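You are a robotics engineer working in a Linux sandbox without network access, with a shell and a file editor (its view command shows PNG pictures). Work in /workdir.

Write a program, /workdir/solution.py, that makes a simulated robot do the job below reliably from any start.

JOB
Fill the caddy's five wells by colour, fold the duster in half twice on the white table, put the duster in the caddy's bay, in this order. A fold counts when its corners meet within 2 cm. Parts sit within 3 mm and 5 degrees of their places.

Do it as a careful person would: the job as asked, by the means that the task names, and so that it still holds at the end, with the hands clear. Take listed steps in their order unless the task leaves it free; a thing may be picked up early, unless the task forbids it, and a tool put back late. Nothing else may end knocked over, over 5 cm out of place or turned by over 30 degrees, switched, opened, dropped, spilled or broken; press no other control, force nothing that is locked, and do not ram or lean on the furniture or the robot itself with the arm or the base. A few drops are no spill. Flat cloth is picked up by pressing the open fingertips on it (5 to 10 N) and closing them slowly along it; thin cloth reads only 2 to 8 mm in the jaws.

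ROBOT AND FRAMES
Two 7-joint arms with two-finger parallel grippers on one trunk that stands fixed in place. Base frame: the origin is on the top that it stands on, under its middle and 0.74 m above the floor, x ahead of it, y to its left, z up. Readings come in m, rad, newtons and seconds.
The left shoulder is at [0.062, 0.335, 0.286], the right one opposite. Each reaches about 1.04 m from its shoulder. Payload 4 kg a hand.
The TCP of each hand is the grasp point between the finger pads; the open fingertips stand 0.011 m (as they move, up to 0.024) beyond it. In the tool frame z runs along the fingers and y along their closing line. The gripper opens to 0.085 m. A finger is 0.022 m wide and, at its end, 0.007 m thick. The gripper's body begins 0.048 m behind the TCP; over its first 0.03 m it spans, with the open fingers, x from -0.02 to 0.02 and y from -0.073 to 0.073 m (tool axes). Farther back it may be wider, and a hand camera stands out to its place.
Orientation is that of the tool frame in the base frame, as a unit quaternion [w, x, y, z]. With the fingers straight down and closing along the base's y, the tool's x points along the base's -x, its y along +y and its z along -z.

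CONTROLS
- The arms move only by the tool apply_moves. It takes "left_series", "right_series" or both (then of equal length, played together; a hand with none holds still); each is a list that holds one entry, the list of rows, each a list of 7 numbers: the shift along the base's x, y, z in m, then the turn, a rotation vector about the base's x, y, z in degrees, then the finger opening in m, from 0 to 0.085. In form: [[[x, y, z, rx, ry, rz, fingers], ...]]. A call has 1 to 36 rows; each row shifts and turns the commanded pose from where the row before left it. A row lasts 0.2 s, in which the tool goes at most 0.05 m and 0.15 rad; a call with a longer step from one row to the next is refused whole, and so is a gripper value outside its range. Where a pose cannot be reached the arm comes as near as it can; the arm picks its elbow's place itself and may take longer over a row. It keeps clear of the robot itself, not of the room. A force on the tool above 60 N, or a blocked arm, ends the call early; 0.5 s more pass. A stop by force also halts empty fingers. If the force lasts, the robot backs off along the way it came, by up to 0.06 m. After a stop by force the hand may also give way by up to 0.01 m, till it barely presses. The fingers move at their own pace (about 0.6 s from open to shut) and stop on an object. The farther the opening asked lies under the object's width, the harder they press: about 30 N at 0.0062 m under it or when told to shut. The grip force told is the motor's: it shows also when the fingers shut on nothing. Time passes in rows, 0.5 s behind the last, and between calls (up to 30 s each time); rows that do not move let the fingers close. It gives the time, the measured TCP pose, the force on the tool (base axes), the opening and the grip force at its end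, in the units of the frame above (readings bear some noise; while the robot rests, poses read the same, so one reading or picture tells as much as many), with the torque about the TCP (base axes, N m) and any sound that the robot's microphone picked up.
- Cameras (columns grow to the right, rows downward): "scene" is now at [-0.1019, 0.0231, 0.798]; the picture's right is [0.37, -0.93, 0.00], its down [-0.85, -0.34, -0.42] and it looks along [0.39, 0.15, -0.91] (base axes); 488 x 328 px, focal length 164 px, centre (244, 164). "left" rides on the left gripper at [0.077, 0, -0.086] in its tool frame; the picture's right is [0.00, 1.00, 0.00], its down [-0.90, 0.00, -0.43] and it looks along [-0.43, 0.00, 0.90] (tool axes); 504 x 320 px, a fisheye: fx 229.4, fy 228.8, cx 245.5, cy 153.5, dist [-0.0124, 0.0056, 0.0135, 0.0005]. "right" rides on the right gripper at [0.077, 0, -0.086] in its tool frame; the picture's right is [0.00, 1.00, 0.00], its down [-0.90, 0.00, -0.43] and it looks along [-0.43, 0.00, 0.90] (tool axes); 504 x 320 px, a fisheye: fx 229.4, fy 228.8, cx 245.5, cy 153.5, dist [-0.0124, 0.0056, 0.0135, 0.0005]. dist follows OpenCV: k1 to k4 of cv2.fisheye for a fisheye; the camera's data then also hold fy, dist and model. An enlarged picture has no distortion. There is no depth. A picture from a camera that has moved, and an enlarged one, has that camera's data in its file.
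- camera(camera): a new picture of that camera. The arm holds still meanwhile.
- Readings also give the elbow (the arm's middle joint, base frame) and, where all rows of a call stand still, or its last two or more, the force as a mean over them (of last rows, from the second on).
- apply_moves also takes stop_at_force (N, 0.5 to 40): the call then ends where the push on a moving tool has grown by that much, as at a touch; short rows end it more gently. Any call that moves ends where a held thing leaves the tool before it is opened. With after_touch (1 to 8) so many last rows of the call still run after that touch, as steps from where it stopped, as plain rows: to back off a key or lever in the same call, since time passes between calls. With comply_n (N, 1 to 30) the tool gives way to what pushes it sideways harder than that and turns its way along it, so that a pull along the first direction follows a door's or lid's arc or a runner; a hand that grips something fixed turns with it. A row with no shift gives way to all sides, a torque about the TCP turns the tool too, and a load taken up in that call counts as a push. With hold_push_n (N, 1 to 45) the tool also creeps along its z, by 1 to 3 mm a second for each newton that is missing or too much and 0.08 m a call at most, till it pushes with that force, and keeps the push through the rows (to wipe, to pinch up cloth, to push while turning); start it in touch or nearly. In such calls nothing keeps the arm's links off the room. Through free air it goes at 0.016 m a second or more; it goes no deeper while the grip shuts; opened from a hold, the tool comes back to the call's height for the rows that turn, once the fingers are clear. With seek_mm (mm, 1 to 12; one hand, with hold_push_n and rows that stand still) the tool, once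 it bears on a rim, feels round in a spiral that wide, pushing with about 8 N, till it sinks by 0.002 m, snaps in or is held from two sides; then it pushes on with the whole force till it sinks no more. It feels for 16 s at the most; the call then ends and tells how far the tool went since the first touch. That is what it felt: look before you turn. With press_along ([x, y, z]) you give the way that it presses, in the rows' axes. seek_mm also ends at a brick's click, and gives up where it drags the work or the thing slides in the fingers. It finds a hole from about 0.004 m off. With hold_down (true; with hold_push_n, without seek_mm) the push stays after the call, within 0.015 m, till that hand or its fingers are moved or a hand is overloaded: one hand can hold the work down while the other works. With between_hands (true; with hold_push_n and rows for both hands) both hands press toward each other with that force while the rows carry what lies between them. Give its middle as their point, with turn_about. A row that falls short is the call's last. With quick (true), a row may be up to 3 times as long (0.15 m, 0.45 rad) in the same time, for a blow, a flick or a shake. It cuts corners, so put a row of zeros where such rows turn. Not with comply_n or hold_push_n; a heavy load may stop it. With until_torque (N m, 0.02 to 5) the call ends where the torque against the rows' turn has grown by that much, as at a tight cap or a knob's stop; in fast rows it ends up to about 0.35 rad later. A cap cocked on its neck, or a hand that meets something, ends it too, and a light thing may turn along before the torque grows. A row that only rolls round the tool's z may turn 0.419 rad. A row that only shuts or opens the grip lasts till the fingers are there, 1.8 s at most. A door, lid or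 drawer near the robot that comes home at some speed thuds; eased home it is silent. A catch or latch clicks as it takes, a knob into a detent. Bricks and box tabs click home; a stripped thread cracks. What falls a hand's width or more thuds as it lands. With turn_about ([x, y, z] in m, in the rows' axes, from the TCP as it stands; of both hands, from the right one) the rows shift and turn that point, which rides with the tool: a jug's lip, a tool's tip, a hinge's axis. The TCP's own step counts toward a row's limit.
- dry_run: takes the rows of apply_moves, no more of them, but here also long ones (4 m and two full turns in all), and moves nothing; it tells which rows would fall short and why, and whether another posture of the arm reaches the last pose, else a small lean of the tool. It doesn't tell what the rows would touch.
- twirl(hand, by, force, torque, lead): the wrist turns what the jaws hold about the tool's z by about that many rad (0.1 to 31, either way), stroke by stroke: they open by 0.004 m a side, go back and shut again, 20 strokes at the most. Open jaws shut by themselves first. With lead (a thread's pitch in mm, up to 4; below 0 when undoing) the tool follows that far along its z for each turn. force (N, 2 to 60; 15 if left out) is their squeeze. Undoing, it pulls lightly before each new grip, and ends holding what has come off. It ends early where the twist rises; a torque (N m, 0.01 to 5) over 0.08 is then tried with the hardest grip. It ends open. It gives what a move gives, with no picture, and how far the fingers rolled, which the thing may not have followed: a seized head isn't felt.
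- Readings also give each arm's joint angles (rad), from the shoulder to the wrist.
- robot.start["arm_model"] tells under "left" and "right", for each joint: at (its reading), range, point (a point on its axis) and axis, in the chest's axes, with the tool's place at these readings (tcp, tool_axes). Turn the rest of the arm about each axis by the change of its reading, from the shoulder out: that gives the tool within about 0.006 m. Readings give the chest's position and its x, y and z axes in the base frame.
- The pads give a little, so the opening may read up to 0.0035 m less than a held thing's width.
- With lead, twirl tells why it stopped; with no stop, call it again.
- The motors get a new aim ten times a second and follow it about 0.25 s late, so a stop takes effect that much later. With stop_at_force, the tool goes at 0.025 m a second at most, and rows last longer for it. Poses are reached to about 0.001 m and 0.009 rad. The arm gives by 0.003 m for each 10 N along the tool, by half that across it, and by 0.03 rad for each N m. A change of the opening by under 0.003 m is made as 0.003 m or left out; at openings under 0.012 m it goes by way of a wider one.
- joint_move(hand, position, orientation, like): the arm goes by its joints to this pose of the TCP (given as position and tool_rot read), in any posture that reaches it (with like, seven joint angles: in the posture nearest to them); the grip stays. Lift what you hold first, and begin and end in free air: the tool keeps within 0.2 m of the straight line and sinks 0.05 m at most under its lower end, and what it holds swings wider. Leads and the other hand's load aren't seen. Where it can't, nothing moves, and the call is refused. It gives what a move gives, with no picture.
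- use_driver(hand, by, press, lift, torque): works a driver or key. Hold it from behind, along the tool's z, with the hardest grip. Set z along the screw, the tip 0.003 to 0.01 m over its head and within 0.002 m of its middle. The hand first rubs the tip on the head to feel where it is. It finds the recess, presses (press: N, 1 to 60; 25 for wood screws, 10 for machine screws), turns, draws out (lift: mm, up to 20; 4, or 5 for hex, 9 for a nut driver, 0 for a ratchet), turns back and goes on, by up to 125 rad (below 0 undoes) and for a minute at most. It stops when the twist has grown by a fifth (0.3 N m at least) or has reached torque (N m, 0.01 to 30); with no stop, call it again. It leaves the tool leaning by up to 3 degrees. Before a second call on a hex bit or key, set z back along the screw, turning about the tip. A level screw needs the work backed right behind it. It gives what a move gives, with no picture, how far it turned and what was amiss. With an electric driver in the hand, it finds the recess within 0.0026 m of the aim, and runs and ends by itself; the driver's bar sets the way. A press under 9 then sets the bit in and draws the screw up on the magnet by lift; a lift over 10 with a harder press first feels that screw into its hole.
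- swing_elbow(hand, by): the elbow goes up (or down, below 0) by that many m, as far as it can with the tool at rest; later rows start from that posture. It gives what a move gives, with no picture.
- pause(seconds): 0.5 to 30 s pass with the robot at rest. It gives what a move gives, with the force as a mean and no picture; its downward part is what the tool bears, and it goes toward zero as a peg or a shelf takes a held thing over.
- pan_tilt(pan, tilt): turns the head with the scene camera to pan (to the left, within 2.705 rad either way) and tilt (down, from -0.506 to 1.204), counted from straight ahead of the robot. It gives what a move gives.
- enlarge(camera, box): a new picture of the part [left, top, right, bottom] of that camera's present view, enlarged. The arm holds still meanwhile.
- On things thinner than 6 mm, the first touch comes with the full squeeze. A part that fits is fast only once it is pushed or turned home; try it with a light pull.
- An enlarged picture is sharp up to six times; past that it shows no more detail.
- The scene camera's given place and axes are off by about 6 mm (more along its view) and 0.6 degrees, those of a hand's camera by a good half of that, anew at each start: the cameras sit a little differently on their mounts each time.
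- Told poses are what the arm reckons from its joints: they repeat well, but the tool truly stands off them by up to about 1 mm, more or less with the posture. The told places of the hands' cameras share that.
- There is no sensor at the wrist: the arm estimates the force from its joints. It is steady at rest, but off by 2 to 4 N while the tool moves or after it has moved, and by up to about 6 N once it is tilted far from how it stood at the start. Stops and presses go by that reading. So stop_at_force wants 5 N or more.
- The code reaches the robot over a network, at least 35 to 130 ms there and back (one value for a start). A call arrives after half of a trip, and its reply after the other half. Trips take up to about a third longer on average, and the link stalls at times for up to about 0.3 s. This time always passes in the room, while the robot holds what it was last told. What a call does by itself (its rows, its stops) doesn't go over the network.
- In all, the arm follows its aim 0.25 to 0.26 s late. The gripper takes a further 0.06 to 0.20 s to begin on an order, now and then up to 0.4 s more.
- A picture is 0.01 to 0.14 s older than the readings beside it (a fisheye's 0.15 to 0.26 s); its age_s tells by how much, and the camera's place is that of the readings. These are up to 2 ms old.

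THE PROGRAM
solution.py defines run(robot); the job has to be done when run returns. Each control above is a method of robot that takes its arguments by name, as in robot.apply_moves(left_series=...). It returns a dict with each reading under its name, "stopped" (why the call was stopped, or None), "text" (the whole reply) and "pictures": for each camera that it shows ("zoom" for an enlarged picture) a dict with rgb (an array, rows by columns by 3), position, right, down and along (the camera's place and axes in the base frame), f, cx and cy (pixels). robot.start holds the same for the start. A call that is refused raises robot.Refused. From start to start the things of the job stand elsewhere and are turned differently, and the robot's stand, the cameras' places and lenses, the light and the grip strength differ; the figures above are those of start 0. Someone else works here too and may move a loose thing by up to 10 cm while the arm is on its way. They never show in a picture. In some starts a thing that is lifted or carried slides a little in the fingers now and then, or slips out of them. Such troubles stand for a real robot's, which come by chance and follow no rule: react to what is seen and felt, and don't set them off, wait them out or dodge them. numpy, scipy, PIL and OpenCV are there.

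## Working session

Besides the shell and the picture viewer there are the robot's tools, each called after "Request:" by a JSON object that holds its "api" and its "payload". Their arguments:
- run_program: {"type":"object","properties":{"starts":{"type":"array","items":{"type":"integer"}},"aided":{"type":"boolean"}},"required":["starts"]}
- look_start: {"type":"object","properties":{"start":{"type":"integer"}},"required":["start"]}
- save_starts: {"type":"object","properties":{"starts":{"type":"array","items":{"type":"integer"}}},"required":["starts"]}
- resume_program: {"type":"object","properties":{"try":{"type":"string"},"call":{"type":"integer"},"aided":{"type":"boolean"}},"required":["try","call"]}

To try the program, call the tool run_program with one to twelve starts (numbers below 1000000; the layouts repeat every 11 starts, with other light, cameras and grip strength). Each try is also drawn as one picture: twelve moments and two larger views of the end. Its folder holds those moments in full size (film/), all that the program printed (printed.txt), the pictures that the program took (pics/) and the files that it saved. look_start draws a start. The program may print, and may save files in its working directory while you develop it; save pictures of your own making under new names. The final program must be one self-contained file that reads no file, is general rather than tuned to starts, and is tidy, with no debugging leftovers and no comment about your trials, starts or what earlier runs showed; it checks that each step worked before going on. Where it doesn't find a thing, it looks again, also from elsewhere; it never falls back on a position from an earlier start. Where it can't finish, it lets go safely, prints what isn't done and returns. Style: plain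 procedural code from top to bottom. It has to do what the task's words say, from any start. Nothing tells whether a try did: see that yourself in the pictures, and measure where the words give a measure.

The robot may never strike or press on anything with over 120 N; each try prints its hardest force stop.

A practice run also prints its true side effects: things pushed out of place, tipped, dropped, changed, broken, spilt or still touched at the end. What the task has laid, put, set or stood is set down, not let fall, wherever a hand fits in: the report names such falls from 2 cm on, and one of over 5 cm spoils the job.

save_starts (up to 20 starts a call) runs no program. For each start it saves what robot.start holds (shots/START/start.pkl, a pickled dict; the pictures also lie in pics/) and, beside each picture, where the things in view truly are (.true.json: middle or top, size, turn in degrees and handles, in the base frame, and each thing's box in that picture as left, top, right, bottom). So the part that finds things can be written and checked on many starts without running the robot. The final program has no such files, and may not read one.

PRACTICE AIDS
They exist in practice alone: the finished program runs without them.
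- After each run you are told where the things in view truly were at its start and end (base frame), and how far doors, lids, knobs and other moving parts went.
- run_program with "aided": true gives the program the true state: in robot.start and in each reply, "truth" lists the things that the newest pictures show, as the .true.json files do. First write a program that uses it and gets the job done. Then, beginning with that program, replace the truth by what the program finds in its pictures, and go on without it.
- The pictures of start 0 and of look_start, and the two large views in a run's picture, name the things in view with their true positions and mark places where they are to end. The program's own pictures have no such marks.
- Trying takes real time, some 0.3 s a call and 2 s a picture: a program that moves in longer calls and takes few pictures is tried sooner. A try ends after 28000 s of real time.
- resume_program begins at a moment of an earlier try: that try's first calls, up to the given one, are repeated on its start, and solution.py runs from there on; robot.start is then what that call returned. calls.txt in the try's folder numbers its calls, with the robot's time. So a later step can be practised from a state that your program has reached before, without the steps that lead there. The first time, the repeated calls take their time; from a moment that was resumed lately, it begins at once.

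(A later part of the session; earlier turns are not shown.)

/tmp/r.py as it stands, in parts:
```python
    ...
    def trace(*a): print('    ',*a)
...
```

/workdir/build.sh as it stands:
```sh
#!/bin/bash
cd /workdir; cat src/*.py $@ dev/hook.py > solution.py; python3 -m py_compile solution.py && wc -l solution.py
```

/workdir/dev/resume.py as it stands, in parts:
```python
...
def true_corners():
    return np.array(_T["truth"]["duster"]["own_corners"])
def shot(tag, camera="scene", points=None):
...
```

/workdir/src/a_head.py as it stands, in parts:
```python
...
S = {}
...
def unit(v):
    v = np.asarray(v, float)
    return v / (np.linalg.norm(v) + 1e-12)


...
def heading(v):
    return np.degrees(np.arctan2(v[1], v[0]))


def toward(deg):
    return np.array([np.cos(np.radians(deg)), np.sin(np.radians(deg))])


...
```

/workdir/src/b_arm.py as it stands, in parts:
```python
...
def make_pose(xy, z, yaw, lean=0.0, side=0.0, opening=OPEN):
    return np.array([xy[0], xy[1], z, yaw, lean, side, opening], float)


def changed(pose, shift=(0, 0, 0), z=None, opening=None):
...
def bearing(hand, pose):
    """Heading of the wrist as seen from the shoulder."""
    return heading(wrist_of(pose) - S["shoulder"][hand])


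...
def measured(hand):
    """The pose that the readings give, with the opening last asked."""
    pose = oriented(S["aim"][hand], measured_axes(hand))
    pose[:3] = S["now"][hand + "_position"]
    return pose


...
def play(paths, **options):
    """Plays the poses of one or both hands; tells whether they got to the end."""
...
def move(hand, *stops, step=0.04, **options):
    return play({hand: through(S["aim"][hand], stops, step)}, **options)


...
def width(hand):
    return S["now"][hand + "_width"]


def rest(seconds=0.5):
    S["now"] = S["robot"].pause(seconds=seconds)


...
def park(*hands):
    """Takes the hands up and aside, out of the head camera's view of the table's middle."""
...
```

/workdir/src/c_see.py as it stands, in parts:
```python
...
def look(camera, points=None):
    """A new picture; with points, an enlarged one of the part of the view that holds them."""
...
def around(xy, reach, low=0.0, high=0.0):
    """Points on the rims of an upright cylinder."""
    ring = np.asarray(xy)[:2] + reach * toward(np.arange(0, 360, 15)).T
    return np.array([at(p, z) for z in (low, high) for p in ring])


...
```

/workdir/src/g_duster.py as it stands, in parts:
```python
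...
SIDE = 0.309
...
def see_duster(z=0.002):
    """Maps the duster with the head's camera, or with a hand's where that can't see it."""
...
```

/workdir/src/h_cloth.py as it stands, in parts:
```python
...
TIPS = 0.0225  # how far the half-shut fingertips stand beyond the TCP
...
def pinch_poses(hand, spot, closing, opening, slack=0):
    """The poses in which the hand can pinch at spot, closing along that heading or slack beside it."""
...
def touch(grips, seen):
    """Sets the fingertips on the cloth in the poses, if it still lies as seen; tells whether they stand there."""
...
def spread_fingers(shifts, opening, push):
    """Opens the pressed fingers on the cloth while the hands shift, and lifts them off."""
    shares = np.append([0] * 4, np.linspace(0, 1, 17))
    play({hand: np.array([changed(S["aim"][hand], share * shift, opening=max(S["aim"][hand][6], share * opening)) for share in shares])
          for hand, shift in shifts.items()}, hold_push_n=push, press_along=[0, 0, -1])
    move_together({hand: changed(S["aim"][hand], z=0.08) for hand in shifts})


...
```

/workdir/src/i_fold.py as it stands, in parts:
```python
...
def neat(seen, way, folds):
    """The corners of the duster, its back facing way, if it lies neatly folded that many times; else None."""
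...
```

```bash
cd /workdir; for n in 012 013 014 015 018 020 021 022 024 026 027 028 029 030 033 036 037; do d=runs/${n}_start4; echo "#### $n"; awk '/^def experiment/{f=1} /^# ---- practice only$/{f=0} f' $d/solution.py | grep -v '^$' | cut -c1-170 | tail -n +2 | head -14; grep -h "shot\|TRUE" $d/log.txt | tail -2 | sed 's/\(\.[0-9][0-9][0-9]\)[0-9]*/\1/g' | cut -c1-170; done 2>&1 | head -260
```

```text
#### 012
    near = S["near"]; far = other(near); s = 1 if near == "left" else -1
    S["heap"] = np.zeros((0, 4))
    shot("start"); c = true_corners(); mid = np.array(_T["truth"]["duster"]["centre"])
    view(far, mid, 0.25, 5, (0, 30, -30)); shot("top", far, around(mid, 0.14))
    k = 3; d = unit((mid - c[k])[:2])
    pinch(far, c[k][:2] + 0.02 * d, heading(d) + 90)
    now = S["aim"][far]
    move(far, changed(now, z=0.06)); shot("inhand", far)
    up = leaned(far, (0.27, 0.0), 0.45, now[3])
    move(far, changed(now, z=0.2), up); rest(1); shot("hang"); 
    p = wound(near, make_pose((0.33, 0.3 * s), 0.2, -90 * s, -30))
    if travel(near, p, things=S["tall"]): rest(); shot("side", near)
    park(near)
    move(far, leaned(far, (0.27, 0.12 * s), 0.44, now[3]), leaned(far, (0.27, 0.12 * s), 0.38, now[3]), leaned(far, (0.27, -0.2 * s), 0.05, now[3]), step=0.03)
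#### 013
    near = S["near"]; far = other(near); s = 1 if near == "left" else -1
    S["heap"] = np.zeros((0, 4))
    shot("start"); c = true_corners(); mid = np.array(_T["truth"]["duster"]["centre"])
    view(far, mid, 0.25, 5, (0, 30, -30)); shot("top", far, around(mid, 0.14))
    k = 3; d = unit((mid - c[k])[:2])
    pinch(far, c[k][:2] + 0.02 * d, heading(d) + 90)
    now = S["aim"][far]
    move(far, changed(now, z=0.06)); shot("inhand", far)
    up = leaned(far, (0.27, 0.0), 0.45, now[3])
    move(far, changed(now, z=0.2), up); rest(1); shot("hang"); 
    p = wound(near, make_pose((0.33, 0.3 * s), 0.2, -90 * s, -30))
    if travel(near, p, things=S["tall"]): rest(); shot("side", near)
    park(near)
    move(far, leaned(far, (0.27, 0.12 * s), 0.44, now[3]), leaned(far, (0.27, 0.12 * s), 0.38, now[3]), leaned(far, (0.27, -0.2 * s), 0.05, now[3]), step=0.03)
[193 270s] shot 7 top [[0.33, 0.265, 0.001], [0.254, 0.355, 0.001], [0.351, 0.279, 0.001], [0.224, 0.14, 0.001]] 0.25 0.056
[194 270s] shot 8 topz [[0.33, 0.265, 0.001], [0.254, 0.355, 0.001], [0.351, 0.279, 0.001], [0.224, 0.14, 0.001]] 0.25 0.056
#### 014
    near = S["near"]; far = other(near); s = 1 if near == "left" else -1
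    S["heap"] = np.zeros((0, 4))
    shot("start"); c = true_corners(); mid = np.array(_T["truth"]["duster"]["centre"])
    view(far, mid, 0.25, 5, (0, 30, -30)); shot("top", far, around(mid, 0.14))
    for depth, turn in ((0.025, 0), (0.035, 0), (0.035, 90)):
        c = true_corners()
        k = 3; d = unit((mid - c[k])[:2])
        pinch(far, c[k][:2] + depth * d, heading(d) + turn)
        now = S["aim"][far]
        shot("shut", far, around(now, 0.05, 0, 0.03))
        move(far, changed(now, z=0.06), step=0.01); shot("inhand", far, around(now, 0.05, 0, 0.06)); trace(width(far))
        if width(far) > 0.001: break
    up = leaned(far, (0.27, 0.0), 0.45, now[3])
    move(far, changed(now, z=0.2), up); rest(1); shot("hang"); 
[194 273s] shot 8 top [[0.219, 0.034, 0.001], [0.288, 0.139, 0.005], [0.31, -0.012, 0.001], [0.269, -0.209, 0.01]] 0.38 0.048
[195 273s] shot 9 topz [[0.219, 0.034, 0.001], [0.288, 0.139, 0.005], [0.31, -0.012, 0.001], [0.269, -0.209, 0.01]] 0.38 0.048
#### 015
    shot("start"); c = true_corners()
    pinch("left", c[0][:2] + [0.011, -0.028], 90)
    now = S["aim"]["left"]
    move("left", changed(now, z=0.06), step=0.01); trace(width("left"), S["aim"]); shot("got")
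    both({h: changed(S["aim"][h], z=0.2) for h in HANDS}, pair(0.27, 0.12, 0.36, -45))
    rest(); shot("up"); trace(S["now"]["left_force"], S["now"]["right_force"])
    for half in (0.125, 0.13, 0.135):
        both(pair(0.27, half, 0.36, -45)); rest(); shot("up"); trace(half, S["now"]["left_force"], S["now"]["right_force"], width("left"), width("right"))
    both(pair(0.2, 0.128, 0.36, -45, 10), pair(0.18, 0.128, 0.30, -45, 10), pair(0.37, 0.128, 0.07, -45), pair(0.43, 0.128, 0.03, -45))
    rest(); shot("down")
    both(pair(0.43, 0.128, 0.03, -45, 0, 0.03), pair(0.43, 0.128, 0.15, -45, 0, 0.03))
    park(*HANDS); shot("flat")
[218 301s] shot 7 down [[0.433, 0.145, 0.001], [0.206, 0.163, 0.001], [0.158, -0.14, 0.001], [0.415, -0.123, 0.003]] 0.78 0.032
[224 314s] shot 8 flat [[0.434, 0.145, 0.003], [0.206, 0.165, 0.001], [0.159, -0.14, 0.001], [0.42, -0.111, 0.014]] 0.81 0.033
#### 018
    c = true_corners()[:, :2]
    xy = np.array([0.435, -0.14])
    closeup("a", "right", xy, (0, 20, -20)); closeup("b", "right", xy, (110, 130, 90))
    rest(20); shot("wait", "right", around(xy, 0.06, 0, 0.03))
    smooth("right", np.array([0.446, -0.155]) + 0.03 * toward(135), 135, 0.04, 8)
    closeup("c", "right", xy, (110, 130, 90))
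    c = true_corners()[:, :2]; tip = c[2] + c[0] - c[1]
    pose = leaned("right", tip + 0.018 * toward(135), 0.03, 45, 0.004)
    travel("right", changed(pose, z=0.1), things=S["tall"]); move("right", changed(pose, z=0.05)); move("right", changed(pose, z=0.012), step=0.003, stop_at_force=5)
    play({"right": np.array([S["aim"]["right"]] * 15)}, hold_push_n=20, press_along=[0, 0, -1]); up("right")
    closeup("d", "right", xy, (110, 130, 90)); rest()
[275 434s] shot 4 c [[0.463, 0.15, 0.002], [0.157, 0.157, 0.001], [0.136, -0.151, 0.001], [0.443, -0.153, 0.009]] 0.99 0.012
[285 450s] shot 5 d [[0.463, 0.15, 0.002], [0.157, 0.157, 0.001], [0.136, -0.151, 0.001], [0.443, -0.15, 0.01]] 0.99 0.011
#### 020
    c = true_corners()[:, :2]; e = toward(87.1); n = toward(-2.9)
    m = c[[0, 2]].mean(0) + 0.077 * n + 0.152 * e
    shot("start")
    pinch_at("left", make_pose(m - 0.026 * e, 0.03, heading(n), 0, opening=0.04))
    p = S["aim"]["left"]
    move("left", changed(p, -0.03 * e, z=0.09), changed(p, -0.06 * e, z=0.2), step=0.015); rest(); shot("up"); trace(width("left"))
    bay, axes = bay_frame(); way = axes[0]; trace(bay, axes)
    def to(s, z, side=-25): return make_pose(bay + way * s, z, heading(way) - 90, 0, side, 0)
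    move("left", to(-0.22, 0.2, 0), step=0.025); rest(); shot("before", "scene", around(bay, 0.3))
    move("left", to(-0.13, 0.15), to(-0.06, 0.09), to(0.02, 0.05), to(0.06, 0.036), step=0.012); rest(); shot("down", "scene", around(bay, 0.2))
    move("left", changed(S["aim"]["left"], opening=0.025), changed(S["aim"]["left"], opening=0.025)); up("left", z=0.12)
    view("left", at(bay, 0), 0.3, 20, (0, 40, -40)); shot("bay", "left", around(bay, 0.15)); look("scene"); rest(); trace(true_corners())
[327 551s] shot 4 down [[0.289, 0.445, 0.041], [0.274, 0.455, 0.028], [0.255, 0.508, 0.006], [0.305, 0.494, 0.014]] 0.29 0.041
[333 558s] shot 5 bay [[0.289, 0.446, 0.043], [0.275, 0.455, 0.028], [0.254, 0.505, 0.005], [0.304, 0.493, 0.012]] 0.29 0.043
#### 021
    c = true_corners()[:, :2]; e = toward(87.1); n = toward(-2.9)
    m = c[[0, 2]].mean(0) + 0.077 * n + 0.152 * e
    view("left", at(m, 0), 0.2, 55, (90, 110, 70)); shot("start", "left", around(m, 0.1))
    pinch_at("left", make_pose(m - 0.008 * e, 0.03, heading(n), 0, opening=0.045))
    shot("pinched", "left", around(m, 0.06))
    p = S["aim"]["left"]
    move("left", changed(p, -0.03 * e, z=0.09), changed(p, -0.06 * e, z=0.2), step=0.015); rest(); shot("up"); trace(width("left"))
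    bay, axes = bay_frame(); way = axes[0]; trace(bay, axes)
    def to(s, z, side=-25): return make_pose(bay + way * s, z, heading(way) - 90, 0, side, 0)
    move("left", to(-0.22, 0.2, 0), step=0.025); rest()
    move("left", to(-0.13, 0.15), to(-0.06, 0.09), to(0.02, 0.05), to(0.07, 0.036), step=0.012); rest(); shot("down", "scene", around(bay, 0.2))
    move("left", changed(S["aim"]["left"], opening=0.025), changed(S["aim"]["left"], opening=0.025)); up("left", z=0.12)
    view("left", at(bay, 0), 0.3, 20, (0, 40, -40)); shot("bay", "left", around(bay, 0.15)); look("scene"); rest(); trace(true_corners())
[330 553s] shot 4 down [[0.257, 0.495, 0.008], [0.254, 0.496, 0.005], [0.257, 0.501, 0.023], [0.266, 0.508, 0.014]] 0.24 0.034
[336 561s] shot 5 bay [[0.257, 0.496, 0.008], [0.254, 0.497, 0.005], [0.256, 0.501, 0.023], [0.266, 0.509, 0.013]] 0.25 0.031
#### 022
    look("scene"); c = true_corners()[:, :2]
    e = unit(c[1] - c[2]); n = np.array([e[1], -e[0]]); m = (c[1] + c[2]) / 2
    tests = [(0.09, 0.022, 7, 0.04), (0.03, 0.022, 12, 0.04), (-0.03, 0.022, 22, 0.04), (-0.09, 0.008, 7, 0.04), (0.06, 0.008, 12, 0.04), (-0.06, 0.022, 7, 0.07),
             (0.09, 0.075, 7, 0.04), (0.02, 0.075, 20, 0.04), (-0.07, 0.075, 10, 0.08), (0.08, 0.142, 7, 0.04), (0.0, 0.15, 7, 0.04), (-0.08, 0.142, 15, 0.04)]
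    for s, inset, force, opening in tests:
        pinch_at("right", make_pose(m + s * e + inset * n, 0.03, heading(n), 0, opening=opening), force)
        move("right", changed(S["aim"]["right"], (0, 0, 0.012))); rest(1.0)
        trace("RESULT", s, inset, force, opening, width("right"))
        unpinch("right", opening, 5); up("right", z=0.06)
    park("right"); shot("end")
[125 678s] shot 1 end [[0.291, 0.144, 0.001], [0.311, 0.14, 0.005], [0.227, -0.103, 0.001], [0.255, -0.124, 0.001]] 0.44 0.029
#### 024
    look("scene"); c = true_corners()[:, :2]
    e = unit(c[1] - c[2]); n = np.array([e[1], -e[0]]); m = (c[1] + c[2]) / 2
    scoop("left", c[0] + 0.025 * n, -e, heading(-n), 0.04, 0.5); jaws("a", "left"); move("left", changed(S["aim"]["left"], (0, 0, 0.03))); rest(); jaws("a2", "left"); tra
    move("left", changed(S["aim"]["left"], (0, 0, -0.028))); grip("left", 0.03); rest(); up("left"); park("left"); shot("after")
    c = true_corners()[:, :2]; e = unit(c[1] - c[2]); n = np.array([e[1], -e[0]]); m = (c[1] + c[2]) / 2
    scoop("right", m - 0.002 * n, n, heading(e), 0.03, 1.0); jaws("b", "right"); move("right", changed(S["aim"]["right"], (0, 0, 0.03))); rest(); jaws("b2", "right"); tra
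    move("right", changed(S["aim"]["right"], (0, 0, -0.028))); grip("right", 0.03); rest(); up("right"); park("right"); shot("after")
#### 026
    look("scene"); c = true_corners()[:, :2]
    e = unit(c[1] - c[2]); n = np.array([e[1], -e[0]]); m = (c[1] + c[2]) / 2
    scoop("right", m - 0.004 * n, n, heading(e), 0.03, 0.7)
    p = S["aim"]["right"]
    move("right", changed(p, -0.003 * n, z=0.065), step=0.01); rest(); shot("lifted", "scene", around(m + 0.08 * n, 0.18))
    grip("right", 0.03); rest(); up("right", z=0.12); park("right"); shot("tent", "scene", around(m + 0.08 * n, 0.18))
    c = true_corners()[:, :2]; m = (c[1] + c[2]) / 2; e = unit(c[1] - c[2]); n = np.array([e[1], -e[0]])
    pose = make_pose(m + 0.04 * n, 0.031, heading(n) + 180, 12, opening=0.06)
    travel("right", changed(pose, z=0.1), things=S["tall"]); move("right", pose, step=0.02); rest(); jaws("open", "right")
    play({"right": np.array([changed(pose, opening=o) for o in np.linspace(0.06, 0, 7)])}); rest(); jaws("shut", "right"); trace(width("right"))
    pinch_at("left", make_pose(m + 0.146 * n, 0.03, heading(n), 15, opening=0.04)); rest(); trace(width("left"))
    S["holding"] = HANDS
    hang_and_lay(e, m + 0.076 * n + 0.1 * e, tag="2", length=0.15)
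[37 543s] shot 6 down2 [[0.364, 0.002, 0.001], [0.218, 0.0, 0.001], [0.246, -0.043, 0.001], [0.395, -0.08, 0.01]] 0.33 0.047
[44 561s] shot 7 flat2 [[0.364, 0.002, 0.001], [0.217, 0.0, 0.001], [0.243, -0.044, 0.001], [0.394, -0.082, 0.01]] 0.36 0.035
#### 027
    look("scene"); c = true_corners()[:, :2]
    e = unit(c[1] - c[2]); n = np.array([e[1], -e[0]]); m = (c[1] + c[2]) / 2
    nudge("right", m + 0.05 * n, 0.011 * n, heading(n))
    pose = make_pose(m, 0.08, heading(n) + 180, 20, opening=0.045)
    travel("right", pose, things=S["tall"]); rest(); pic = shot("hem", "right", around(m, 0.06)); edge = hem_profile(pic, m, e, n)
    pinch_at("right", changed(pose, n * (edge + 0.004 + 0.0023), z=0.03)); rest(); jaws("shut", "right"); trace(width("right"))
    pinch_at("left", make_pose(m + 0.152 * n, 0.03, heading(n), 10, opening=0.045)); rest(); trace(width("left")); jaws("shut", "left")
    S["holding"] = HANDS
    hang_and_lay(e, m + 0.076 * n + 0.1 * e, tag="2", length=0.15)
[32 521s] shot 5 down2 [[0.323, -0.03, 0.001], [0.258, -0.008, 0.001], [0.257, -0.015, 0.002], [0.327, -0.05, 0.006]] 0.26 0.034
[39 538s] shot 6 flat2 [[0.323, -0.03, 0.001], [0.258, -0.007, 0.001], [0.257, -0.015, 0.001], [0.327, -0.05, 0.006]] 0.29 0.03
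#### 028
    for k, (opening, force, rows, inset, dy) in enumerate([(0.045, 3, 16, 0.025, 0), (0.045, 15, 16, 0.025, 0), (0.045, 7, 16, 0.025, 0.008), (0.07, 7, 20, 0.025, 0), (0.
        if k: refresh()
        c = corners_now()[:, :2]; e = unit(c[1] - c[2]); n = np.array([e[1], -e[0]]); m = (c[1] + c[2]) / 2
        pinch2("right", make_pose(m + inset * n + dy * e, 0.03, heading(n), 0, opening=opening), force, rows, 5)
        w = width("right"); c1 = corners_now()[:, :2]
        move("right", changed(S["aim"]["right"], (0, 0, 0.05)), step=0.015); rest(); c2 = corners_now()[:, :2]
        span = lambda c: np.array([np.linalg.norm(c[1] - c[2]), np.linalg.norm(c[0] - c[3])])
        trace("RESULT", opening, force, rows, "pair", c[0] - c[1], "drawn top/bottom", span(c) - span(c1), "lifted", span(c1) - span(c2), "width", w, width("right"))
        shot("lifted", "scene", around(m + 0.05 * n, 0.12))
        move("right", changed(S["aim"]["right"], (0, 0, -0.045))); unpinch("right", opening + 0.015, 5); up("right")
[46 554s] shot 2 lifted [[0.287, 0.17, 0.001], [0.26, 0.092, 0.002], [0.292, -0.155, 0.001], [0.289, -0.086, 0.001]] 0.48 0.06
[79 603s] shot 3 lifted [[0.302, 0.207, 0.001], [0.275, 0.117, 0.016], [0.353, -0.041, 0.001], [0.299, 0.001, 0.001]] 0.33 0.061
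#### 029
    c = corners_now()[:, :2]
    e = unit(c[1] - c[2]); n = np.array([e[1], -e[0]]); m = (c[1] + c[2]) / 2
    scoop("right", m - 0.012 * e - 0.006 * n, n, heading(e), 0.045, 0.8, side=-9); jaws("shut", "right")
    p = S["aim"]["right"]; q = changed(p, (0, 0, 0.008)); q[5] = -22
    move("right", q); rest(); trace(width("right")); jaws("tilted", "right")
    pinch_at("left", make_pose(m + 0.15 * n, 0.03, heading(n), 10, opening=0.045)); rest(); trace(width("left")); jaws("shut", "left")
    S["holding"] = HANDS
    hang_and_lay(e, m + 0.076 * n + 0.1 * e, tag="2", length=0.155)
[25 503s] shot 5 down2 [[0.252, -0.011, 0.002], [0.256, 0.006, 0.001], [0.25, -0.015, 0.013], [0.259, 0.001, 0.006]] 0.25 0.029
[32 517s] shot 6 flat2 [[0.244, -0.008, 0.001], [0.249, 0.009, 0.001], [0.24, -0.012, 0.012], [0.251, 0.006, 0.004]] 0.26 0.029
#### 030
    c = corners_now()[:, :2]
    e = unit(c[1] - c[2]); n = np.array([e[1], -e[0]]); m = (c[1] + c[2]) / 2
    scoop("right", m - 0.002 * n, n, heading(e), 0.034, 0.8, side=-9)
    p = S["aim"]["right"]; q = changed(p, (0, 0, 0.04)); q[5] = -30
    q[:2] += (axes_of(p)[:2, 2] - axes_of(q)[:2, 2]) * 0.024
    move("right", q, step=0.01); rest(); trace(width("right"))
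    tip = q[:2] + axes_of(q)[:2, 2] * 0.024
    gather("left", make_pose(tip + 0.038 * n, 0.032, heading(n), 15, opening=0.075)); jaws("shut", "left"); trace(corners_now())
    let_go("right"); move("left", changed(S["aim"]["left"], (0, 0, 0.005)))
    a = S["aim"]["left"][:2]
    gather("right", make_pose(a - 0.052 * n, 0.033, heading(n) + 180, 20, opening=0.06)); jaws("shut", "right"); trace(corners_now())
    let_go("left", 0.04)
    pinch_at("left", make_pose(a + 0.09 * n, 0.03, heading(n), 10, opening=0.06)); rest(); trace(width("left"))
    S["holding"] = HANDS
[43 536s] shot 6 down2 [[0.407, 0.005, 0.001], [0.352, 0.027, 0.001], [0.36, -0.074, 0.017], [0.376, -0.036, 0.001]] 0.25 0.032
[50 555s] shot 7 flat2 [[0.407, 0.005, 0.001], [0.352, 0.027, 0.001], [0.359, -0.076, 0.014], [0.375, -0.035, 0.001]] 0.26 0.031
#### 033
    c = corners_now()[:, :2]; s0 = spans()
    e = unit(c[1] - c[2]); n = np.array([e[1], -e[0]]); m = (c[1] + c[2]) / 2
    pinch2("left", make_pose(m + 0.15 * n, 0.03, heading(n), 10, opening=0.045), 7, 5); trace("A", width("left"), s0 - spans())
    travel("right", make_pose(m - 0.0 * n - 0.1 * e, 0.13, heading(n) - 120, 25, opening=0.085), things=S["tall"])
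    p = S["aim"]["left"].copy()
    for h, back, lean in ((0.035, 0, 10), (0.07, 0.0, 10), (0.07, 0.0, 35), (0.105, -0.01, 35), (0.105, 0.03, 35)):
        q = changed(p, (*(back * n), h)); q[4] = lean
        move("left", q, step=0.01); rest(); trace("lifted", s0 - spans())
        shot("a", "scene", around(m + 0.07 * n, 0.17, 0, 0.05)); shot("b", "right", around(m + 0.08 * n, 0.11, 0, 0.1))
[35 497s] shot 9 a [[0.334, 0.099, 0.001], [0.334, 0.091, 0.003], [0.322, -0.069, 0.001], [0.337, -0.057, 0.001]] 0.25 0.125
[36 497s] shot 10 b [[0.334, 0.099, 0.001], [0.334, 0.091, 0.003], [0.322, -0.069, 0.001], [0.337, -0.057, 0.001]] 0.25 0.125
#### 036
    base = {h: S["aim"][h].copy() for h in HANDS}; way = toward(86); high = base["left"][2]; trace(base)
    def to(s, z, t=0): return {h: changed(p, (*(way * s), z - high + (high - p[2]) * t)) for h, p in base.items()}
    both(to(-0.11, 0.195), step=0.015); rest(1.5)
    for s, z in ((-0.11, 0.195), (-0.10, 0.172), (-0.08, 0.162), (-0.06, 0.152), (-0.04, 0.142), (-0.01, 0.127), (0.02, 0.1)):
        both(to(s, z), step=0.012); mid = (base["left"][:2] + base["right"][:2]) / 2 + way * s
        c = corners_now(); c[:, :2] -= mid; trace(s, z, (c * 1000).round().astype(int).tolist())
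        shot("t", "right", around(mid + [-0.06, 0], 0.05, 0, 0.06))
[21 524s] shot 6 t [[0.254, -0.069, 0.001], [0.267, -0.042, 0.001], [0.256, -0.076, 0.001], [0.271, -0.065, 0.003]] 0.14 0.126
[24 526s] shot 7 t [[0.253, -0.066, 0.001], [0.267, -0.042, 0.001], [0.256, -0.074, 0.001], [0.271, -0.063, 0.003]] 0.19 0.098
#### 037
    base = {h: S["aim"][h].copy() for h in HANDS}; way = toward(86); high = base["left"][2]
    def to(s, z, t=0): return {h: tilt_for(changed(p, (*(way * s), z - high)), way, t) for h, p in base.items()}
    def show(s, z):
        mid = (base["left"][:2] + base["right"][:2]) / 2 + way * s
        c = corners_now(); c[:, :2] = (c[:, :2] - mid) @ np.array([[way[1], -way[0]], way]).T; c = c[[2, 3, 0, 1]]
        trace(s, z, "along", ((c[:, 1] - c[0, 1]) * 1000).round(), "across", ((c[:, 0] - c[0, 0]) * 1000).round(), "z", (c[:, 2] * 1000).round())
    both(to(-0.2, 0.195), step=0.025); show(-0.2, 0.195)
    for s, z, t in ((-0.13, 0.145, 10), (-0.07, 0.1, 30), (-0.03, 0.06, 40), (0.0, 0.04, 45), (0.06, 0.04, 45), (0.12, 0.04, 45), (0.06, 0.12, 20), (0.14, 0.12, 20), (0.2
        both(to(s, z, t), step=0.015); show(s, z)
```

```bash
cd /workdir; grep -n "^def \|\"\"\"" dev/c0.py | cut -c1-200
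```

```text
2:def leaned(hand, xy, z, yaw, opening=0.0, sides=(0,)):
6:def pinch(hand, xy, closing, opening=0.04, force=7):
16:def both(*stops, step=0.03, **options):
24:def pair(x, half, z, yaw, lean=0, opening=0.0, side=0):
26:def unpinch(hand, opening=0.04, force=4):
32:def up(*hands, z=0.1):
34:def shifted(base, d, z, turn=0.0, mid=None):
42:def smooth(hand, xy, closing, opening=0.085, force=3):
47:def pinch_at(hand, pose, force=7):
54:def hang_and_lay(way, end, length=0.155, step=0.015, drag=0.03, tag=""):
68:def scoop(hand, edge, inward, yaw, opening=0.04, sweep=0.5, outside=0.003, force=7, lean=0, side=0):
69:    """outer finger starts outside the edge; sweep = share of the closing done by the outer finger"""
76:def jaws(tag, hand):
78:def nudge(hand, xy, shift, yaw, opening=0.085, force=3):
84:def hem_profile(pic, m, e, n):
89:def corners_now():
91:def pinch2(hand, pose, force, rows, settle=0):
95:def refresh(end=(0.41, 0.0)):
104:def gather(hand, pose, high=0.12):
109:def let_go(hand, opening=0.025):
111:def spans():
113:def ridge_fold(openA, liftA, insetB, openB, forceB=7, rowsB=5):
123:def tilt_for(pose, way, angle):
124:    """the pose tilted so that the wrist leads along way"""
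128:def lay2(way, end, tilt=0, length=0.15, step=0.015, zend=0.032, tag="2"):
144:def air_fold(lift=0.07, inset=0.028, zB=0.032, openB=0.055, tilt=0, leanA=15, leanB=12):
156:def air_fold(lift=0.07, inset=0.025, zB=0.044, openB=0.05, tilt=0, slope=18, drop=0.012, slack=0.0):
```

```bash
cd /workdir; grep -h RESULT runs/022_start4/log.txt runs/023_start4/log.txt runs/028_start4/log.txt | cut -c1-200; for n in 031 032 034 035 038 039 040 041 042 043 044 045 046 047 048 049 052 053 054 055 056; do d=runs/${n}_start4; echo "#### $n"; awk '/^def experiment/{f=1} /^# ---- practice only$/{f=0} f' $d/solution.py | grep -v '^$' | cut -c1-150 | tail -n +2 | head -4; grep -h "shot\|TRUE" $d/log.txt | tail -1 | sed 's/\(\.[0-9][0-9][0-9]\)[0-9]*/\1/g' | cut -c1-170; done 2>&1 | head -130; sed -n 113,175p dev/c0.py | cut -c1-220
```

```text
[9 480s] RESULT 0.09 0.022 7 0.04 0.0024
[19 493s] RESULT 0.03 0.022 12 0.04 0.0028
[29 506s] RESULT -0.03 0.022 22 0.04 0.0024
[39 526s] RESULT -0.09 0.008 7 0.04 0.0028
[49 546s] RESULT 0.06 0.008 12 0.04 0.0028
[59 568s] RESULT -0.06 0.022 7 0.07 0.0032
[69 588s] RESULT 0.09 0.075 7 0.04 0.0024
[79 603s] RESULT 0.02 0.075 20 0.04 0.0048
[89 620s] RESULT -0.07 0.075 10 0.08 0.01
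[99 637s] RESULT 0.08 0.142 7 0.04 0.0024
[109 655s] RESULT 0.0 0.15 7 0.04 0.0032
[119 669s] RESULT -0.08 0.142 15 0.04 0.002
[12 491s] RESULT 0.045 3 16 pair [0.003 0.006] drawn top/bottom [0.0438 0.0161] lifted [0.0404 0.    ] width 0.0024 0.0024
[45 554s] RESULT 0.045 15 16 pair [0.018 0.052] drawn top/bottom [0.0351 0.0288] lifted [ 0.0171 -0.0078] width 0.0028 0.0028
[78 603s] RESULT 0.045 7 16 pair [0.025 0.053] drawn top/bottom [ 0.0155 -0.019 ] lifted [-0.0045 -0.003 ] width 0.002 0.002
#### 031
    c = corners_now()[:, :2]
    e = unit(c[1] - c[2]); n = np.array([e[1], -e[0]]); m = (c[1] + c[2]) / 2
    scoop("right", m - 0.002 * n, n, heading(e), 0.042, 0.8, side=-9)
    p = S["aim"]["right"]; q = changed(p, (0, 0, 0.04)); q[5] = -30
[50 577s] shot 7 flat2 [[0.353, 0.006, 0.001], [0.246, -0.015, 0.001], [0.209, 0.047, 0.001], [0.435, -0.079, 0.005]] 0.35 0.039
#### 032
    ridge_fold(0.06, 0.0, 0.05, 0.04)
[33 532s] shot 5 flat2 [[0.308, -0.071, 0.001], [0.276, -0.038, 0.001], [0.262, -0.024, 0.001], [0.301, -0.03, 0.004]] 0.28 0.034
#### 034
    air_fold(tilt=0)
[38 548s] shot 6 flat2 [[0.255, 0.008, 0.001], [0.281, 0.014, 0.001], [0.251, 0.007, 0.004], [0.257, 0.014, 0.007]] 0.25 0.026
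#### 035
    air_fold(tilt=0)
[39 539s] shot 6 flat2 [[0.257, -0.027, 0.001], [0.272, 0.0, 0.001], [0.261, -0.033, 0.012], [0.272, -0.022, 0.003]] 0.26 0.019
#### 038
    fold_duster()
[567 1056s] TRUE 27 seen [[255, -34, 51], [335, 164, 18], [332, 191, 30], [353, -4, 12]] 0.25 dist [30, 110, 169, 197, 216, 239]
#### 039
    fold_duster()
[309 510s] TRUE 4 seen [[398, 491, 10], [388, 489, 9], [412, 517, 11], [394, 493, 7]] 0.27 dist [5, 7, 10, 30, 30, 37]
#### 040
    way = np.array([0.0, 1.0]); hand = "left"
    for d, w, sw, tilt in eval(open("/workdir/dev/param.txt").read()):
        put_down(); seen = see_duster(0.008); corners = folded_corners(seen, way)
        middle = (corners[0] + corners[1]) / 2; out = -left_of(unit(corners[1] - corners[0]))
[367 600s] TRUE 7 seen [[383, -98, 1], [388, -99, 1], [396, -92, 7], [342, -43, 1]] 0.26 dist [5, 12, 16, 69, 72, 73]
#### 041
    hand = "left"; t = np.array([0.383, 0.157]); inward = toward(-135)
    closeup("before", hand, t + 0.025 * inward)
    for inset, force, opening in ((0.042, 10, 0.07), (0.035, 20, 0.06)):
        pose = pinch_poses(hand, t + inset * inward, heading(inward), 0.004)[0]
[301 491s] shot 6 after [[0.39, 0.16, 0.001], [0.386, -0.153, 0.001], [0.391, -0.153, 0.005], [0.393, 0.161, 0.006]] 0.52 0.012
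#### 042
    way = np.array([0.0, 1.0]); hand = "left"
    variants = eval(open("/workdir/dev/param.txt").read())
    if variants[0] == "fold":
        put_down(); seen = see_duster(0.005); second_fold(seen, neat(seen, np.array([-1.0, 0]), 1)); variants = variants[1:]
[367 631s] TRUE 4 seen [[363, -54, 1], [390, -86, 1], [395, -82, 3], [354, -67, 1]] 0.22 dist [7, 16, 41, 42, 43, 44]
#### 043
    way = np.array([0.0, 1.0]); hand = "left"
    variants = eval(open("/workdir/dev/param.txt").read())
    for kind, inset, w, mode in variants:
        put_down(); seen = see_duster(0.008); corners = folded_corners(seen, way)
[398 674s] TRUE 5 seen [[381, -65, 4], [387, -60, 4], [395, -52, 8], [385, -55, 1]] 0.28 dist [6, 8, 11, 12, 13, 20]
#### 044
    way = np.array([0.0, 1.0]); hand = "left"
    variants = eval(open("/workdir/dev/param.txt").read())
    for kind, inset, w, mode in variants:
        put_down(); seen = see_duster(0.008); corners = folded_corners(seen, way)
[398 670s] TRUE 5 seen [[387, -105, 2], [394, -106, 4], [402, -101, 3], [368, -94, 1]] 0.26 dist [7, 9, 16, 22, 29, 35]
#### 045
    way = np.array([0.0, 1.0]); hand = "left"
    variants = eval(open("/workdir/dev/param.txt").read())
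    for kind, inset, w, mode in variants:
        put_down(); seen = see_duster(0.008); corners = folded_corners(seen, way)
[367 619s] shot 2 bay [[0.382, -0.075, 0.004], [0.388, -0.07, 0.005], [0.396, -0.06, 0.009], [0.387, -0.064, 0.001]] 0.28 0.024
#### 046
    way = np.array([0.0, 1.0]); hand = "left"; far = "right"
    for h, z, tilt, mode in eval(open("/workdir/dev/param.txt").read()):
        put_down(); seen = see_duster(0.008); corners = folded_corners(seen, way)
        if corners is None: return
[430 735s] TRUE 9 seen [[374, -100, 1], [373, -104, 3], [383, -105, 5], [375, -71, 1]] 0.25 dist [5, 10, 11, 29, 33, 35]
#### 047
    hand = "left"; lay = toward(90); m = bay_frame()[0]; g = {hand: S["aim"][hand].copy()}; tilt = 50
    profile = eval(open("/workdir/dev/param.txt").read())
    stops = [carried(g, at(m + lay * a, z), 0, lay, t - tilt, 30) for a, z, t in profile]
    move_together(*stops, step=0.018); trace("end", width(hand), spans(), S["now"]["left_force"]); let_go(hand)
[10 654s] shot 1 bay [[0.378, 0.497, 0.008], [0.38, 0.499, 0.009], [0.384, 0.503, 0.012], [0.382, 0.506, 0.006]] 0.26 0.018
#### 048
    hand = "left"; lay = toward(90); m = bay_frame()[0]; g = {hand: S["aim"][hand].copy()}; tilt = 50
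    profile = eval(open("/workdir/dev/param.txt").read())
    stops = [carried(g, at(m + lay * a, z), 0, lay, t - tilt, 30) for a, z, t in profile]
    move_together(*stops, step=0.018); trace("end", width(hand), spans(), S["now"]["left_force"]); let_go(hand)
[11 656s] shot 1 bay [[0.383, 0.472, 0.007], [0.385, 0.474, 0.008], [0.389, 0.477, 0.009], [0.349, 0.521, 0.005]] 0.26 0.025
#### 049
    S["heap"] = np.zeros((0, 4))
    put_down(); seen = see_duster()
    for k in range(2):
        spread(seen, 0); put_down(); seen = see_duster()
[283 457s] TRUE 4 seen [[332, 193, 2], [305, 235, 1], [284, 212, 2], [304, -21, 31]] 0.33 dist [31, 50, 52, 218, 236, 258]
#### 052
    seen = see_duster(0.005); corners = neat(seen, toward(180), 1); plan = plan_second_fold(corners)
    hand = next(iter(plan["grips"])); B = other(hand)
    pinching, lifted, taking, level = ridge_grips(hand, corners)
    pinch({hand: pinching}, seen); tell("pinched"); move(hand, lifted, step=0.01); rest(); tell("lifted")
[449 773s] shot 4 shut [[0.345, 0.122, 0.002], [0.348, 0.12, 0.001], [0.34, -0.126, 0.003], [0.342, -0.118, 0.007]] 0.37 0.084
#### 053
    seen = see_duster(0.005); corners = neat(seen, toward(180), 1); plan = plan_second_fold(corners)
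    hand = next(iter(plan["grips"])); B = other(hand)
    pinching, lifted, taking, level = ridge_grips(hand, corners)
    pinch({hand: pinching}, seen); move(hand, lifted, step=0.01); rest(); tell("lifted")
[461 796s] shot 4 pack [[0.395, -0.062, 0.001], [0.396, -0.065, 0.003], [0.381, -0.094, 0.001], [0.392, -0.069, 0.009]] 0.27 0.019
#### 054
    seen = see_duster(0.005); corners = neat(seen, toward(180), 1); plan = plan_second_fold(corners)
    second_fold(seen, corners, plan); put_down(); tell("free"); shot("pack", "scene", around([0.31, 0], 0.13))
[458 820s] shot 2 pack [[0.357, -0.092, 0.001], [0.361, -0.096, 0.004], [0.376, -0.097, 0.007], [0.389, -0.069, 0.008]] 0.28 0.031
#### 055
    seen = see_duster(0.005); corners = neat(seen, toward(180), 1); plan = plan_second_fold(corners)
    second_fold(seen, corners, plan); put_down(); tell("free"); shot("pack", "scene", around([0.31, 0], 0.13))
[458 810s] shot 2 pack [[0.338, -0.095, 0.001], [0.274, -0.029, 0.001], [0.208, -0.142, 0.006], [0.393, -0.069, 0.005]] 0.33 0.038
#### 056
    seen = see_duster(0.005); corners = neat(seen, toward(180), 1); plan = plan_second_fold(corners); trace(corners)
    laid = second_fold(seen, corners, plan); put_down(); tell("free"); shot("pack", "scene", around([0.31, 0], 0.13))
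    if P.get("bay"):
        seen = see_duster(0.008); corners = neat(seen, laid["way"], 2); plan = plan_into_bay(corners, laid["closed"])
[486 878s] shot 4 bay [[0.427, 0.521, 0.016], [0.427, 0.514, 0.022], [0.423, 0.51, 0.023], [0.404, 0.528, 0.013]] 0.27 0.043
def ridge_fold(openA, liftA, insetB, openB, forceB=7, rowsB=5):
    c = corners_now()[:, :2]; s0 = spans()
    e = unit(c[1] - c[2]); n = np.array([e[1], -e[0]]); m = (c[1] + c[2]) / 2
    pinch2("left", make_pose(m + 0.15 * n, 0.03, heading(n), 12, opening=openA), 7, 8); trace("A", width("left"), s0 - spans())
    if liftA: move("left", changed(S["aim"]["left"], (0, 0, liftA)), step=0.01); rest(); trace("lifted", s0 - spans())
    shot("a", "scene", around(m + 0.07 * n, 0.17)); c = corners_now()[:, :2]
    pinch2("right", make_pose((c[1] + c[2]) / 2 + n * ((m - (c[1] + c[2]) / 2) @ n + insetB), 0.03, heading(n) + 180, 12, opening=openB), forceB, rowsB); trace("B", width("right"), s0 - spans())
    shot("b", "right", around(m + 0.05 * n, 0.08))
    S["holding"] = HANDS
    hang_and_lay(e, m + 0.09 * n + 0.1 * e, tag="2", length=0.15)
def tilt_for(pose, way, angle):
    """the pose tilted so that the wrist leads along way"""
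    R = Rotation.from_rotvec(np.cross(UP, at(way, 0)) * np.radians(angle)).as_matrix() @ axes_of(pose)
    y, l, s = Rotation.from_matrix(R * [1, -1, -1]).as_euler("ZYX", degrees=True)
    q = pose.copy(); q[3:6] = pose[3] + wrap(y - pose[3]), l, s; return q
def lay2(way, end, tilt=0, length=0.15, step=0.015, zend=0.032, tag="2"):
    base = {h: S["aim"][h].copy() for h in S["holding"]}; mid = np.mean([p[:2] for p in base.values()], axis=0)
    high = max(p[2] for p in base.values())
    def to(s, z, t=0): return {h: tilt_for(changed(p, (*(end + way * s - mid + way * (p[2] - high) * t), z - high + (high - p[2]) * t)), way, t * tilt) for h, p in base.items()}
    def go(*stops):
        now = {h: S["aim"][h] for h in base}; paths = {h: [] for h in base}
        for stop in stops:
            n = max(len(line(now[h], stop[h], step)) for h in base)
            for h in base: paths[h].append(np.linspace(now[h], stop[h], n + 1)[1:])
            now = stop
        return play({h: np.concatenate(p) for h, p in paths.items()})
    top = length + 0.017
    go({h: changed(p, (0, 0, top + 0.03 - high)) for h, p in base.items()}); rest(); shot("up" + tag); trace([(S["now"][h + "_force"], width(h)) for h in base])
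    go(to(-0.2, top + 0.025), to(-0.19, top + 0.005), to(-0.13, top - 0.025, 0.2), to(-0.07, top - 0.07, 0.5), to(-0.03, 0.05, 0.9), to(0, zend, 1)); rest(); shot("down" + tag)
    play({h: np.array([changed(S["aim"][h], opening=0.02)] * 2) for h in base})
    play({h: line(S["aim"][h], changed(S["aim"][h], -axes_of(S["aim"][h])[:, 2] * 0.07), 0.015) for h in base}); up(*base, z=0.14); park(*HANDS); shot("flat" + tag, "scene", around(end - way * 0.08, 0.14)); rest()
def air_fold(lift=0.07, inset=0.028, zB=0.032, openB=0.055, tilt=0, leanA=15, leanB=12):
    c = corners_now()[:, :2]; s0 = spans()
    e = unit(c[1] - c[2]); n = np.array([e[1], -e[0]]); m = (c[1] + c[2]) / 2
    pinch2("left", make_pose(m + 0.15 * n, 0.03, heading(n), 10, opening=0.045), 7, 5); trace("A", width("left"), s0 - spans())
    q = changed(S["aim"]["left"], (0, 0, lift)); q[4] = leanA
    move("left", q, step=0.01); rest(); trace("lifted", s0 - spans()); shot("a", "scene", around(m + 0.07 * n, 0.17, 0, 0.05))
    pose = make_pose(q[:2] - n * (0.14 - inset), zB, heading(n) + 180, leanB, opening=openB)
    assert travel("right", changed(pose, (*(-0.04 * n), 0.07)), things=S["tall"]); move("right", pose, step=0.015); rest(); shot("open", "right", around(pose, 0.07, 0, 0.05))
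    play({"right": np.array([changed(pose, opening=o) for o in np.linspace(openB, 0, 6)])}); rest(); trace("B", width("right"), s0 - spans()); shot("b", "right", around(pose, 0.07, 0, 0.05))
    S["holding"] = HANDS
    both({"left": changed(S["aim"]["left"], 0.004 * n, z=0.11), "right": changed(S["aim"]["right"], -0.012 * n, z=0.11)}, step=0.012)
    lay2(e, m + 0.09 * n + 0.1 * e, tilt)
def air_fold(lift=0.07, inset=0.025, zB=0.044, openB=0.05, tilt=0, slope=18, drop=0.012, slack=0.0):
    c = corners_now()[:, :2]; s0 = spans()
    e = unit(c[1] - c[2]); n = np.array([e[1], -e[0]]); m = (c[1] + c[2]) / 2
    pinch2("left", make_pose(m + 0.15 * n, 0.03, heading(n), 10, opening=0.045), 7, 5); trace("A", width("left"), s0 - spans())
    a = S["aim"]["left"].copy(); q = changed(a, (0, 0, lift)); q[4] = 10 - slope * 0
    move("left", q, step=0.01); rest(); trace("lifted", s0 - spans())
    pose = make_pose(q[:2] - n * (0.14 - inset), zB, heading(n) + 180, 8 + slope, opening=openB)
    assert travel("right", changed(pose, (*(-0.04 * n), 0.07)), things=S["tall"]); move("right", pose, step=0.015); rest(); shot("open", "right", around(pose, 0.07, 0, 0.05))
    play({"right": np.array([changed(pose, opening=o) for o in np.linspace(openB, 0, 4)])}); rest(); trace("B", width("right"), s0 - spans()); shot("b", "right", around(pose, 0.07, 0, 0.05))
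    S["holding"] = HANDS
    tip = lambda p: p[:3] + axes_of(p)[:, 2] * 0.016
    span = np.linalg.norm(tip(q) - tip(pose)) - slack
    b = changed(pose, opening=0.0); b[4] = 8; b[:3] += at(tip(q)[:2] - n * span, tip(q)[2] - drop) - tip(b)
    both({"left": q, "right": b}, step=0.012); rest(); trace([(S["now"][h + "_force"], width(h)) for h in HANDS]); shot("level", "scene", around(m + 0.07 * n, 0.17, 0, 0.05))
    lay2(e, m + 0.09 * n + 0.1 * e, tilt)
```

```bash
cd /workdir; cat dev/c2.py | cut -c1-200; cat dev/states.txt dev/param.txt
```

```text
def tell(tag):
    look("left" if measured("left")[1] > 0.45 and measured("left")[2] < 0.3 else "scene"); c = true_corners() * 1000; d = np.linalg.norm(c[:, None] - c, axis=2)
    trace(tag, c[1].round().astype(int).tolist(), (c - c[1] * [1, 1, 0]).round().astype(int).tolist(), "MAX", int(d.max()), width("left"), width("right"))
_lines = open("/workdir/dev/param.txt").read().strip().split("\n")
P = eval(_lines[0]); open("/workdir/dev/param.txt", "w").write("\n".join(_lines[1:] or _lines))
def scoop(hand, spot, along, out, inside, outside, rise, most, push):
    w0 = inside + outside
    def pose_at(w, z):
        tau = np.degrees(np.arcsin(min(rise / max(w, 1e-4), np.sin(np.radians(most)))))
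        p = min(pinch_poses(hand, spot, heading(out), w), key=lambda p: abs(p[3] - bearing(hand, p))); p[2] = z; p = oriented(p, tipping(out, tau) @ axes_of(p))
        p[:2] += spot - out * (inside - w / 2) - fingertips(p)
        return p
    touch({hand: pose_at(w0, 0.025)}, None); z = S["aim"][hand][2]; trace("touched", z)
    play({hand: np.array([pose_at(w0 * s, z) for s in (1, 1, 1, 0.9, 0.8, 0.7, 0.6, 0.5, 0.4, 0.3, 0.2, 0.1, 0)])}, hold_push_n=push, press_along=[0, 0, -1])
    rest(); trace("scooped", measured(hand), width(hand))
def experiment():
    trace(P)
    seen = see_duster(0.008); out = toward(90); corners = neat(seen, out, 2); hand = "left"
    closed = corners[1]; tip = corners[-1]; inward = unit(closed - tip); trace(tip, inward)
    if "scoop" in P:
        spot = tip + P["at"]; scoop(hand, spot, None, toward(P["out"]), *P["scoop"])
    else:
        spot = tip + P["inset"] * inward
        pose = min(pinch_poses(hand, spot, heading(inward) + P.get("turn", 0), P["w"]), key=lambda p: abs(p[3] - bearing(hand, p)))
        touch({hand: pose}, None)
        play({hand: np.array([changed(S["aim"][hand], opening=pose[6] * share) for share in (1, 1, 1, 0.9, 0.8, 0.7, 0.6, 0.5, 0.4, 0.3, 0)])}, hold_push_n=P.get("push", 7), press_along=[0, 0, -1]); r
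    tell("pinched"); shot("held", hand, around(measured(hand), 0.07, 0, 0.06))
    g = {hand: S["aim"][hand].copy()}; m = bay_frame()[0]
    move_together(carried(g, at(spot + 0.06 * inward, 0.2), 0, inward, 0, 30), step=0.015); rest(); tell("hang")
    shot("hang", "scene", around(measured(hand)[:2], 0.13, 0.03, 0.2))
    if not holding(hand) or "lay" not in P: return
    way = toward(P["way"]); turn = wrap(P["way"] - heading(-inward)); turn += 360 * np.round((bearing(hand, make_pose(m, 0.1, 0)) - g[hand][3] - turn) / 360); trace(turn, g)
    stops = [carried(g, at(m + a * way, z), turn, way, t, 30) for a, z, t in P["lay"]]
    travel(hand, stops[0][hand], load=0.19, least=0.2, step=0.025, things=obstacles(duster=False)); rest()
    move_together(*stops[1:], step=0.015); tell("end"); shot("low", hand, around(measured(hand), 0.07, 0, 0.06))
    move(hand, changed(S["aim"][hand], z=0.01), step=0.004, stop_at_force=5); tell("down"); now = S["aim"][hand]
    play({hand: np.array([changed(now, t * P["fwd"] * way, opening=t * P["open"]) for t in np.append([0] * 3, np.linspace(0, 1, 17))])}, hold_push_n=P["push2"], press_along=[0, 0, -1])
    tell("spread"); move(hand, changed(S["aim"][hand], z=0.09))
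    view(hand, at(m, 0), 0.33, 10, (0, 30, -30, 60, -60)); shot("pack", hand, around(m, 0.15)); tell("bay")
056_start4/at460.pkl
dict(inset=0.068,w=0.08,push=10,way=135,fwd=0.018,open=0.084,push2=8,lay=((-0.1,0.2,0),(-0.1,0.155,0),(-0.06,0.125,0),(0,0.09,-10),(0.035,0.072,-25),(0.03,0.05,-25),(0.025,0.04,0)))
```

```bash
cd /workdir; cat > dev/c3.py <<'E'
def tell(tag):
    look("scene"); c = true_corners() * 1000; d = np.linalg.norm(c[:, None] - c, axis=2)
    trace(tag, c.round().astype(int).tolist(), "dist", np.sort(d[np.triu_indices(4, 1)]).round().astype(int).tolist(), width("left"), width("right"))
_lines = open("/workdir/dev/param.txt").read().strip().split("\n")
P = eval(_lines[0]); open("/workdir/dev/param.txt", "w").write("\n".join(_lines[1:] or _lines))
def gather(hand, pose, out, push, drift=0.5, rows=10):
    touch({hand: pose}, None); now = S["aim"][hand]
    play({hand: np.array([changed(now, -out * drift * pose[6] * s, opening=pose[6] * (1 - s)) for s in np.append([0] * 3, np.linspace(0, 1, rows))])}, hold_push_n=push, press_along=[0, 0, -1])
    rest()
def experiment():
    trace(P)
    seen = see_duster(0.005); corners = neat(seen, toward(180), 1); hand = "left"; trace(corners); tell("start")
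    k = 0 if corners[0][1] > corners[1][1] else 1
    back, own = corners[k], corners[3 - k]
    out = unit(corners[k] + corners[3 - k] - corners[1 - k] - corners[2 + k])
    end = back + (own - back) * P.get("share", 0.5)
    w = P["w"]; inner = P["rim"] + w
    pose = min(pinch_poses(hand, end - out * (inner - w / 2), heading(out), w), key=lambda p: abs(p[3] - bearing(hand, p)))
    gather(hand, pose, out, P["push"]); tell("pinched"); shot("held", hand, around(measured(hand), 0.1, 0, 0.03))
    g = S["aim"][hand].copy(); L = SIDE - inner + TIPS
    q = np.array([0.3, 0.09]); fwd = out
    def to(u, z): return make_pose(q + u * fwd, z, g[3], g[4], g[5], 0.0)
    move(hand, changed(g, -0.01 * out, z=0.06), step=0.012); rest(); tell("raised"); shot("raised", hand, around(measured(hand), 0.1, 0, 0.06))
    move(hand, changed(g, -0.12 * out, z=0.2), changed(g, -0.2 * out, z=L + 0.02), to(P["start"], L + 0.02), step=0.02); rest(1.5); tell("hang")
    shot("hang", "scene", around(measured(hand)[:2], 0.13, 0.0, 0.28))
    move(hand, *[to(u, L - dz) for u, dz in P["down"]], step=0.015); rest(); tell("half"); shot("half", "scene", around(q - 0.08 * fwd, 0.17, 0, 0.1))
    c = true_corners(); low = c[np.argsort(c[:, 2])[:2]]; now = S["aim"][hand]
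    aim = low[:, :2].mean(0) + (end - own) - inner * fwd; trace("aim", aim - q)
    q = aim
    move(hand, *[to(u, z) for u, z in P["back"]], step=0.012); rest(); tell("hover"); shot("hover", hand, around(q + 0.03 * fwd, 0.11, 0, 0.0)); shot("hover", "scene", around(q - 0.03 * fwd, 0.15, 0, 0.05))
    c = true_corners(); low = c[np.argsort(-c[:, :2] @ fwd)[:2]]
    q = low[:, :2].mean(0) + (end - own) - inner * fwd; trace("aim", q - aim)
    move(hand, to(0, 0.036), step=0.006); move(hand, to(0, 0.01), step=0.004, stop_at_force=5); tell("down")
    spread_fingers({hand: P["open"] / 2 * fwd}, P["open"], P["push2"]); tell("free")
    park(hand); shot("pack", "scene", around(q - 0.03 * fwd, 0.14)); tell("pack")
E
echo '051_start4/at423.pkl' > dev/states.txt
cat > dev/param.txt <<'E'
dict(w=0.06,rim=0.008,push=12,start=0.05,down=((0.04,0.0),(-0.02,0.02),(-0.09,0.07),(-0.17,0.14)),back=((-0.07,0.11),(-0.03,0.07),(0,0.042)),open=0.08,push2=8)
E
./build.sh dev/resume.py dev/c3.py
```

```text
2341 solution.py
```

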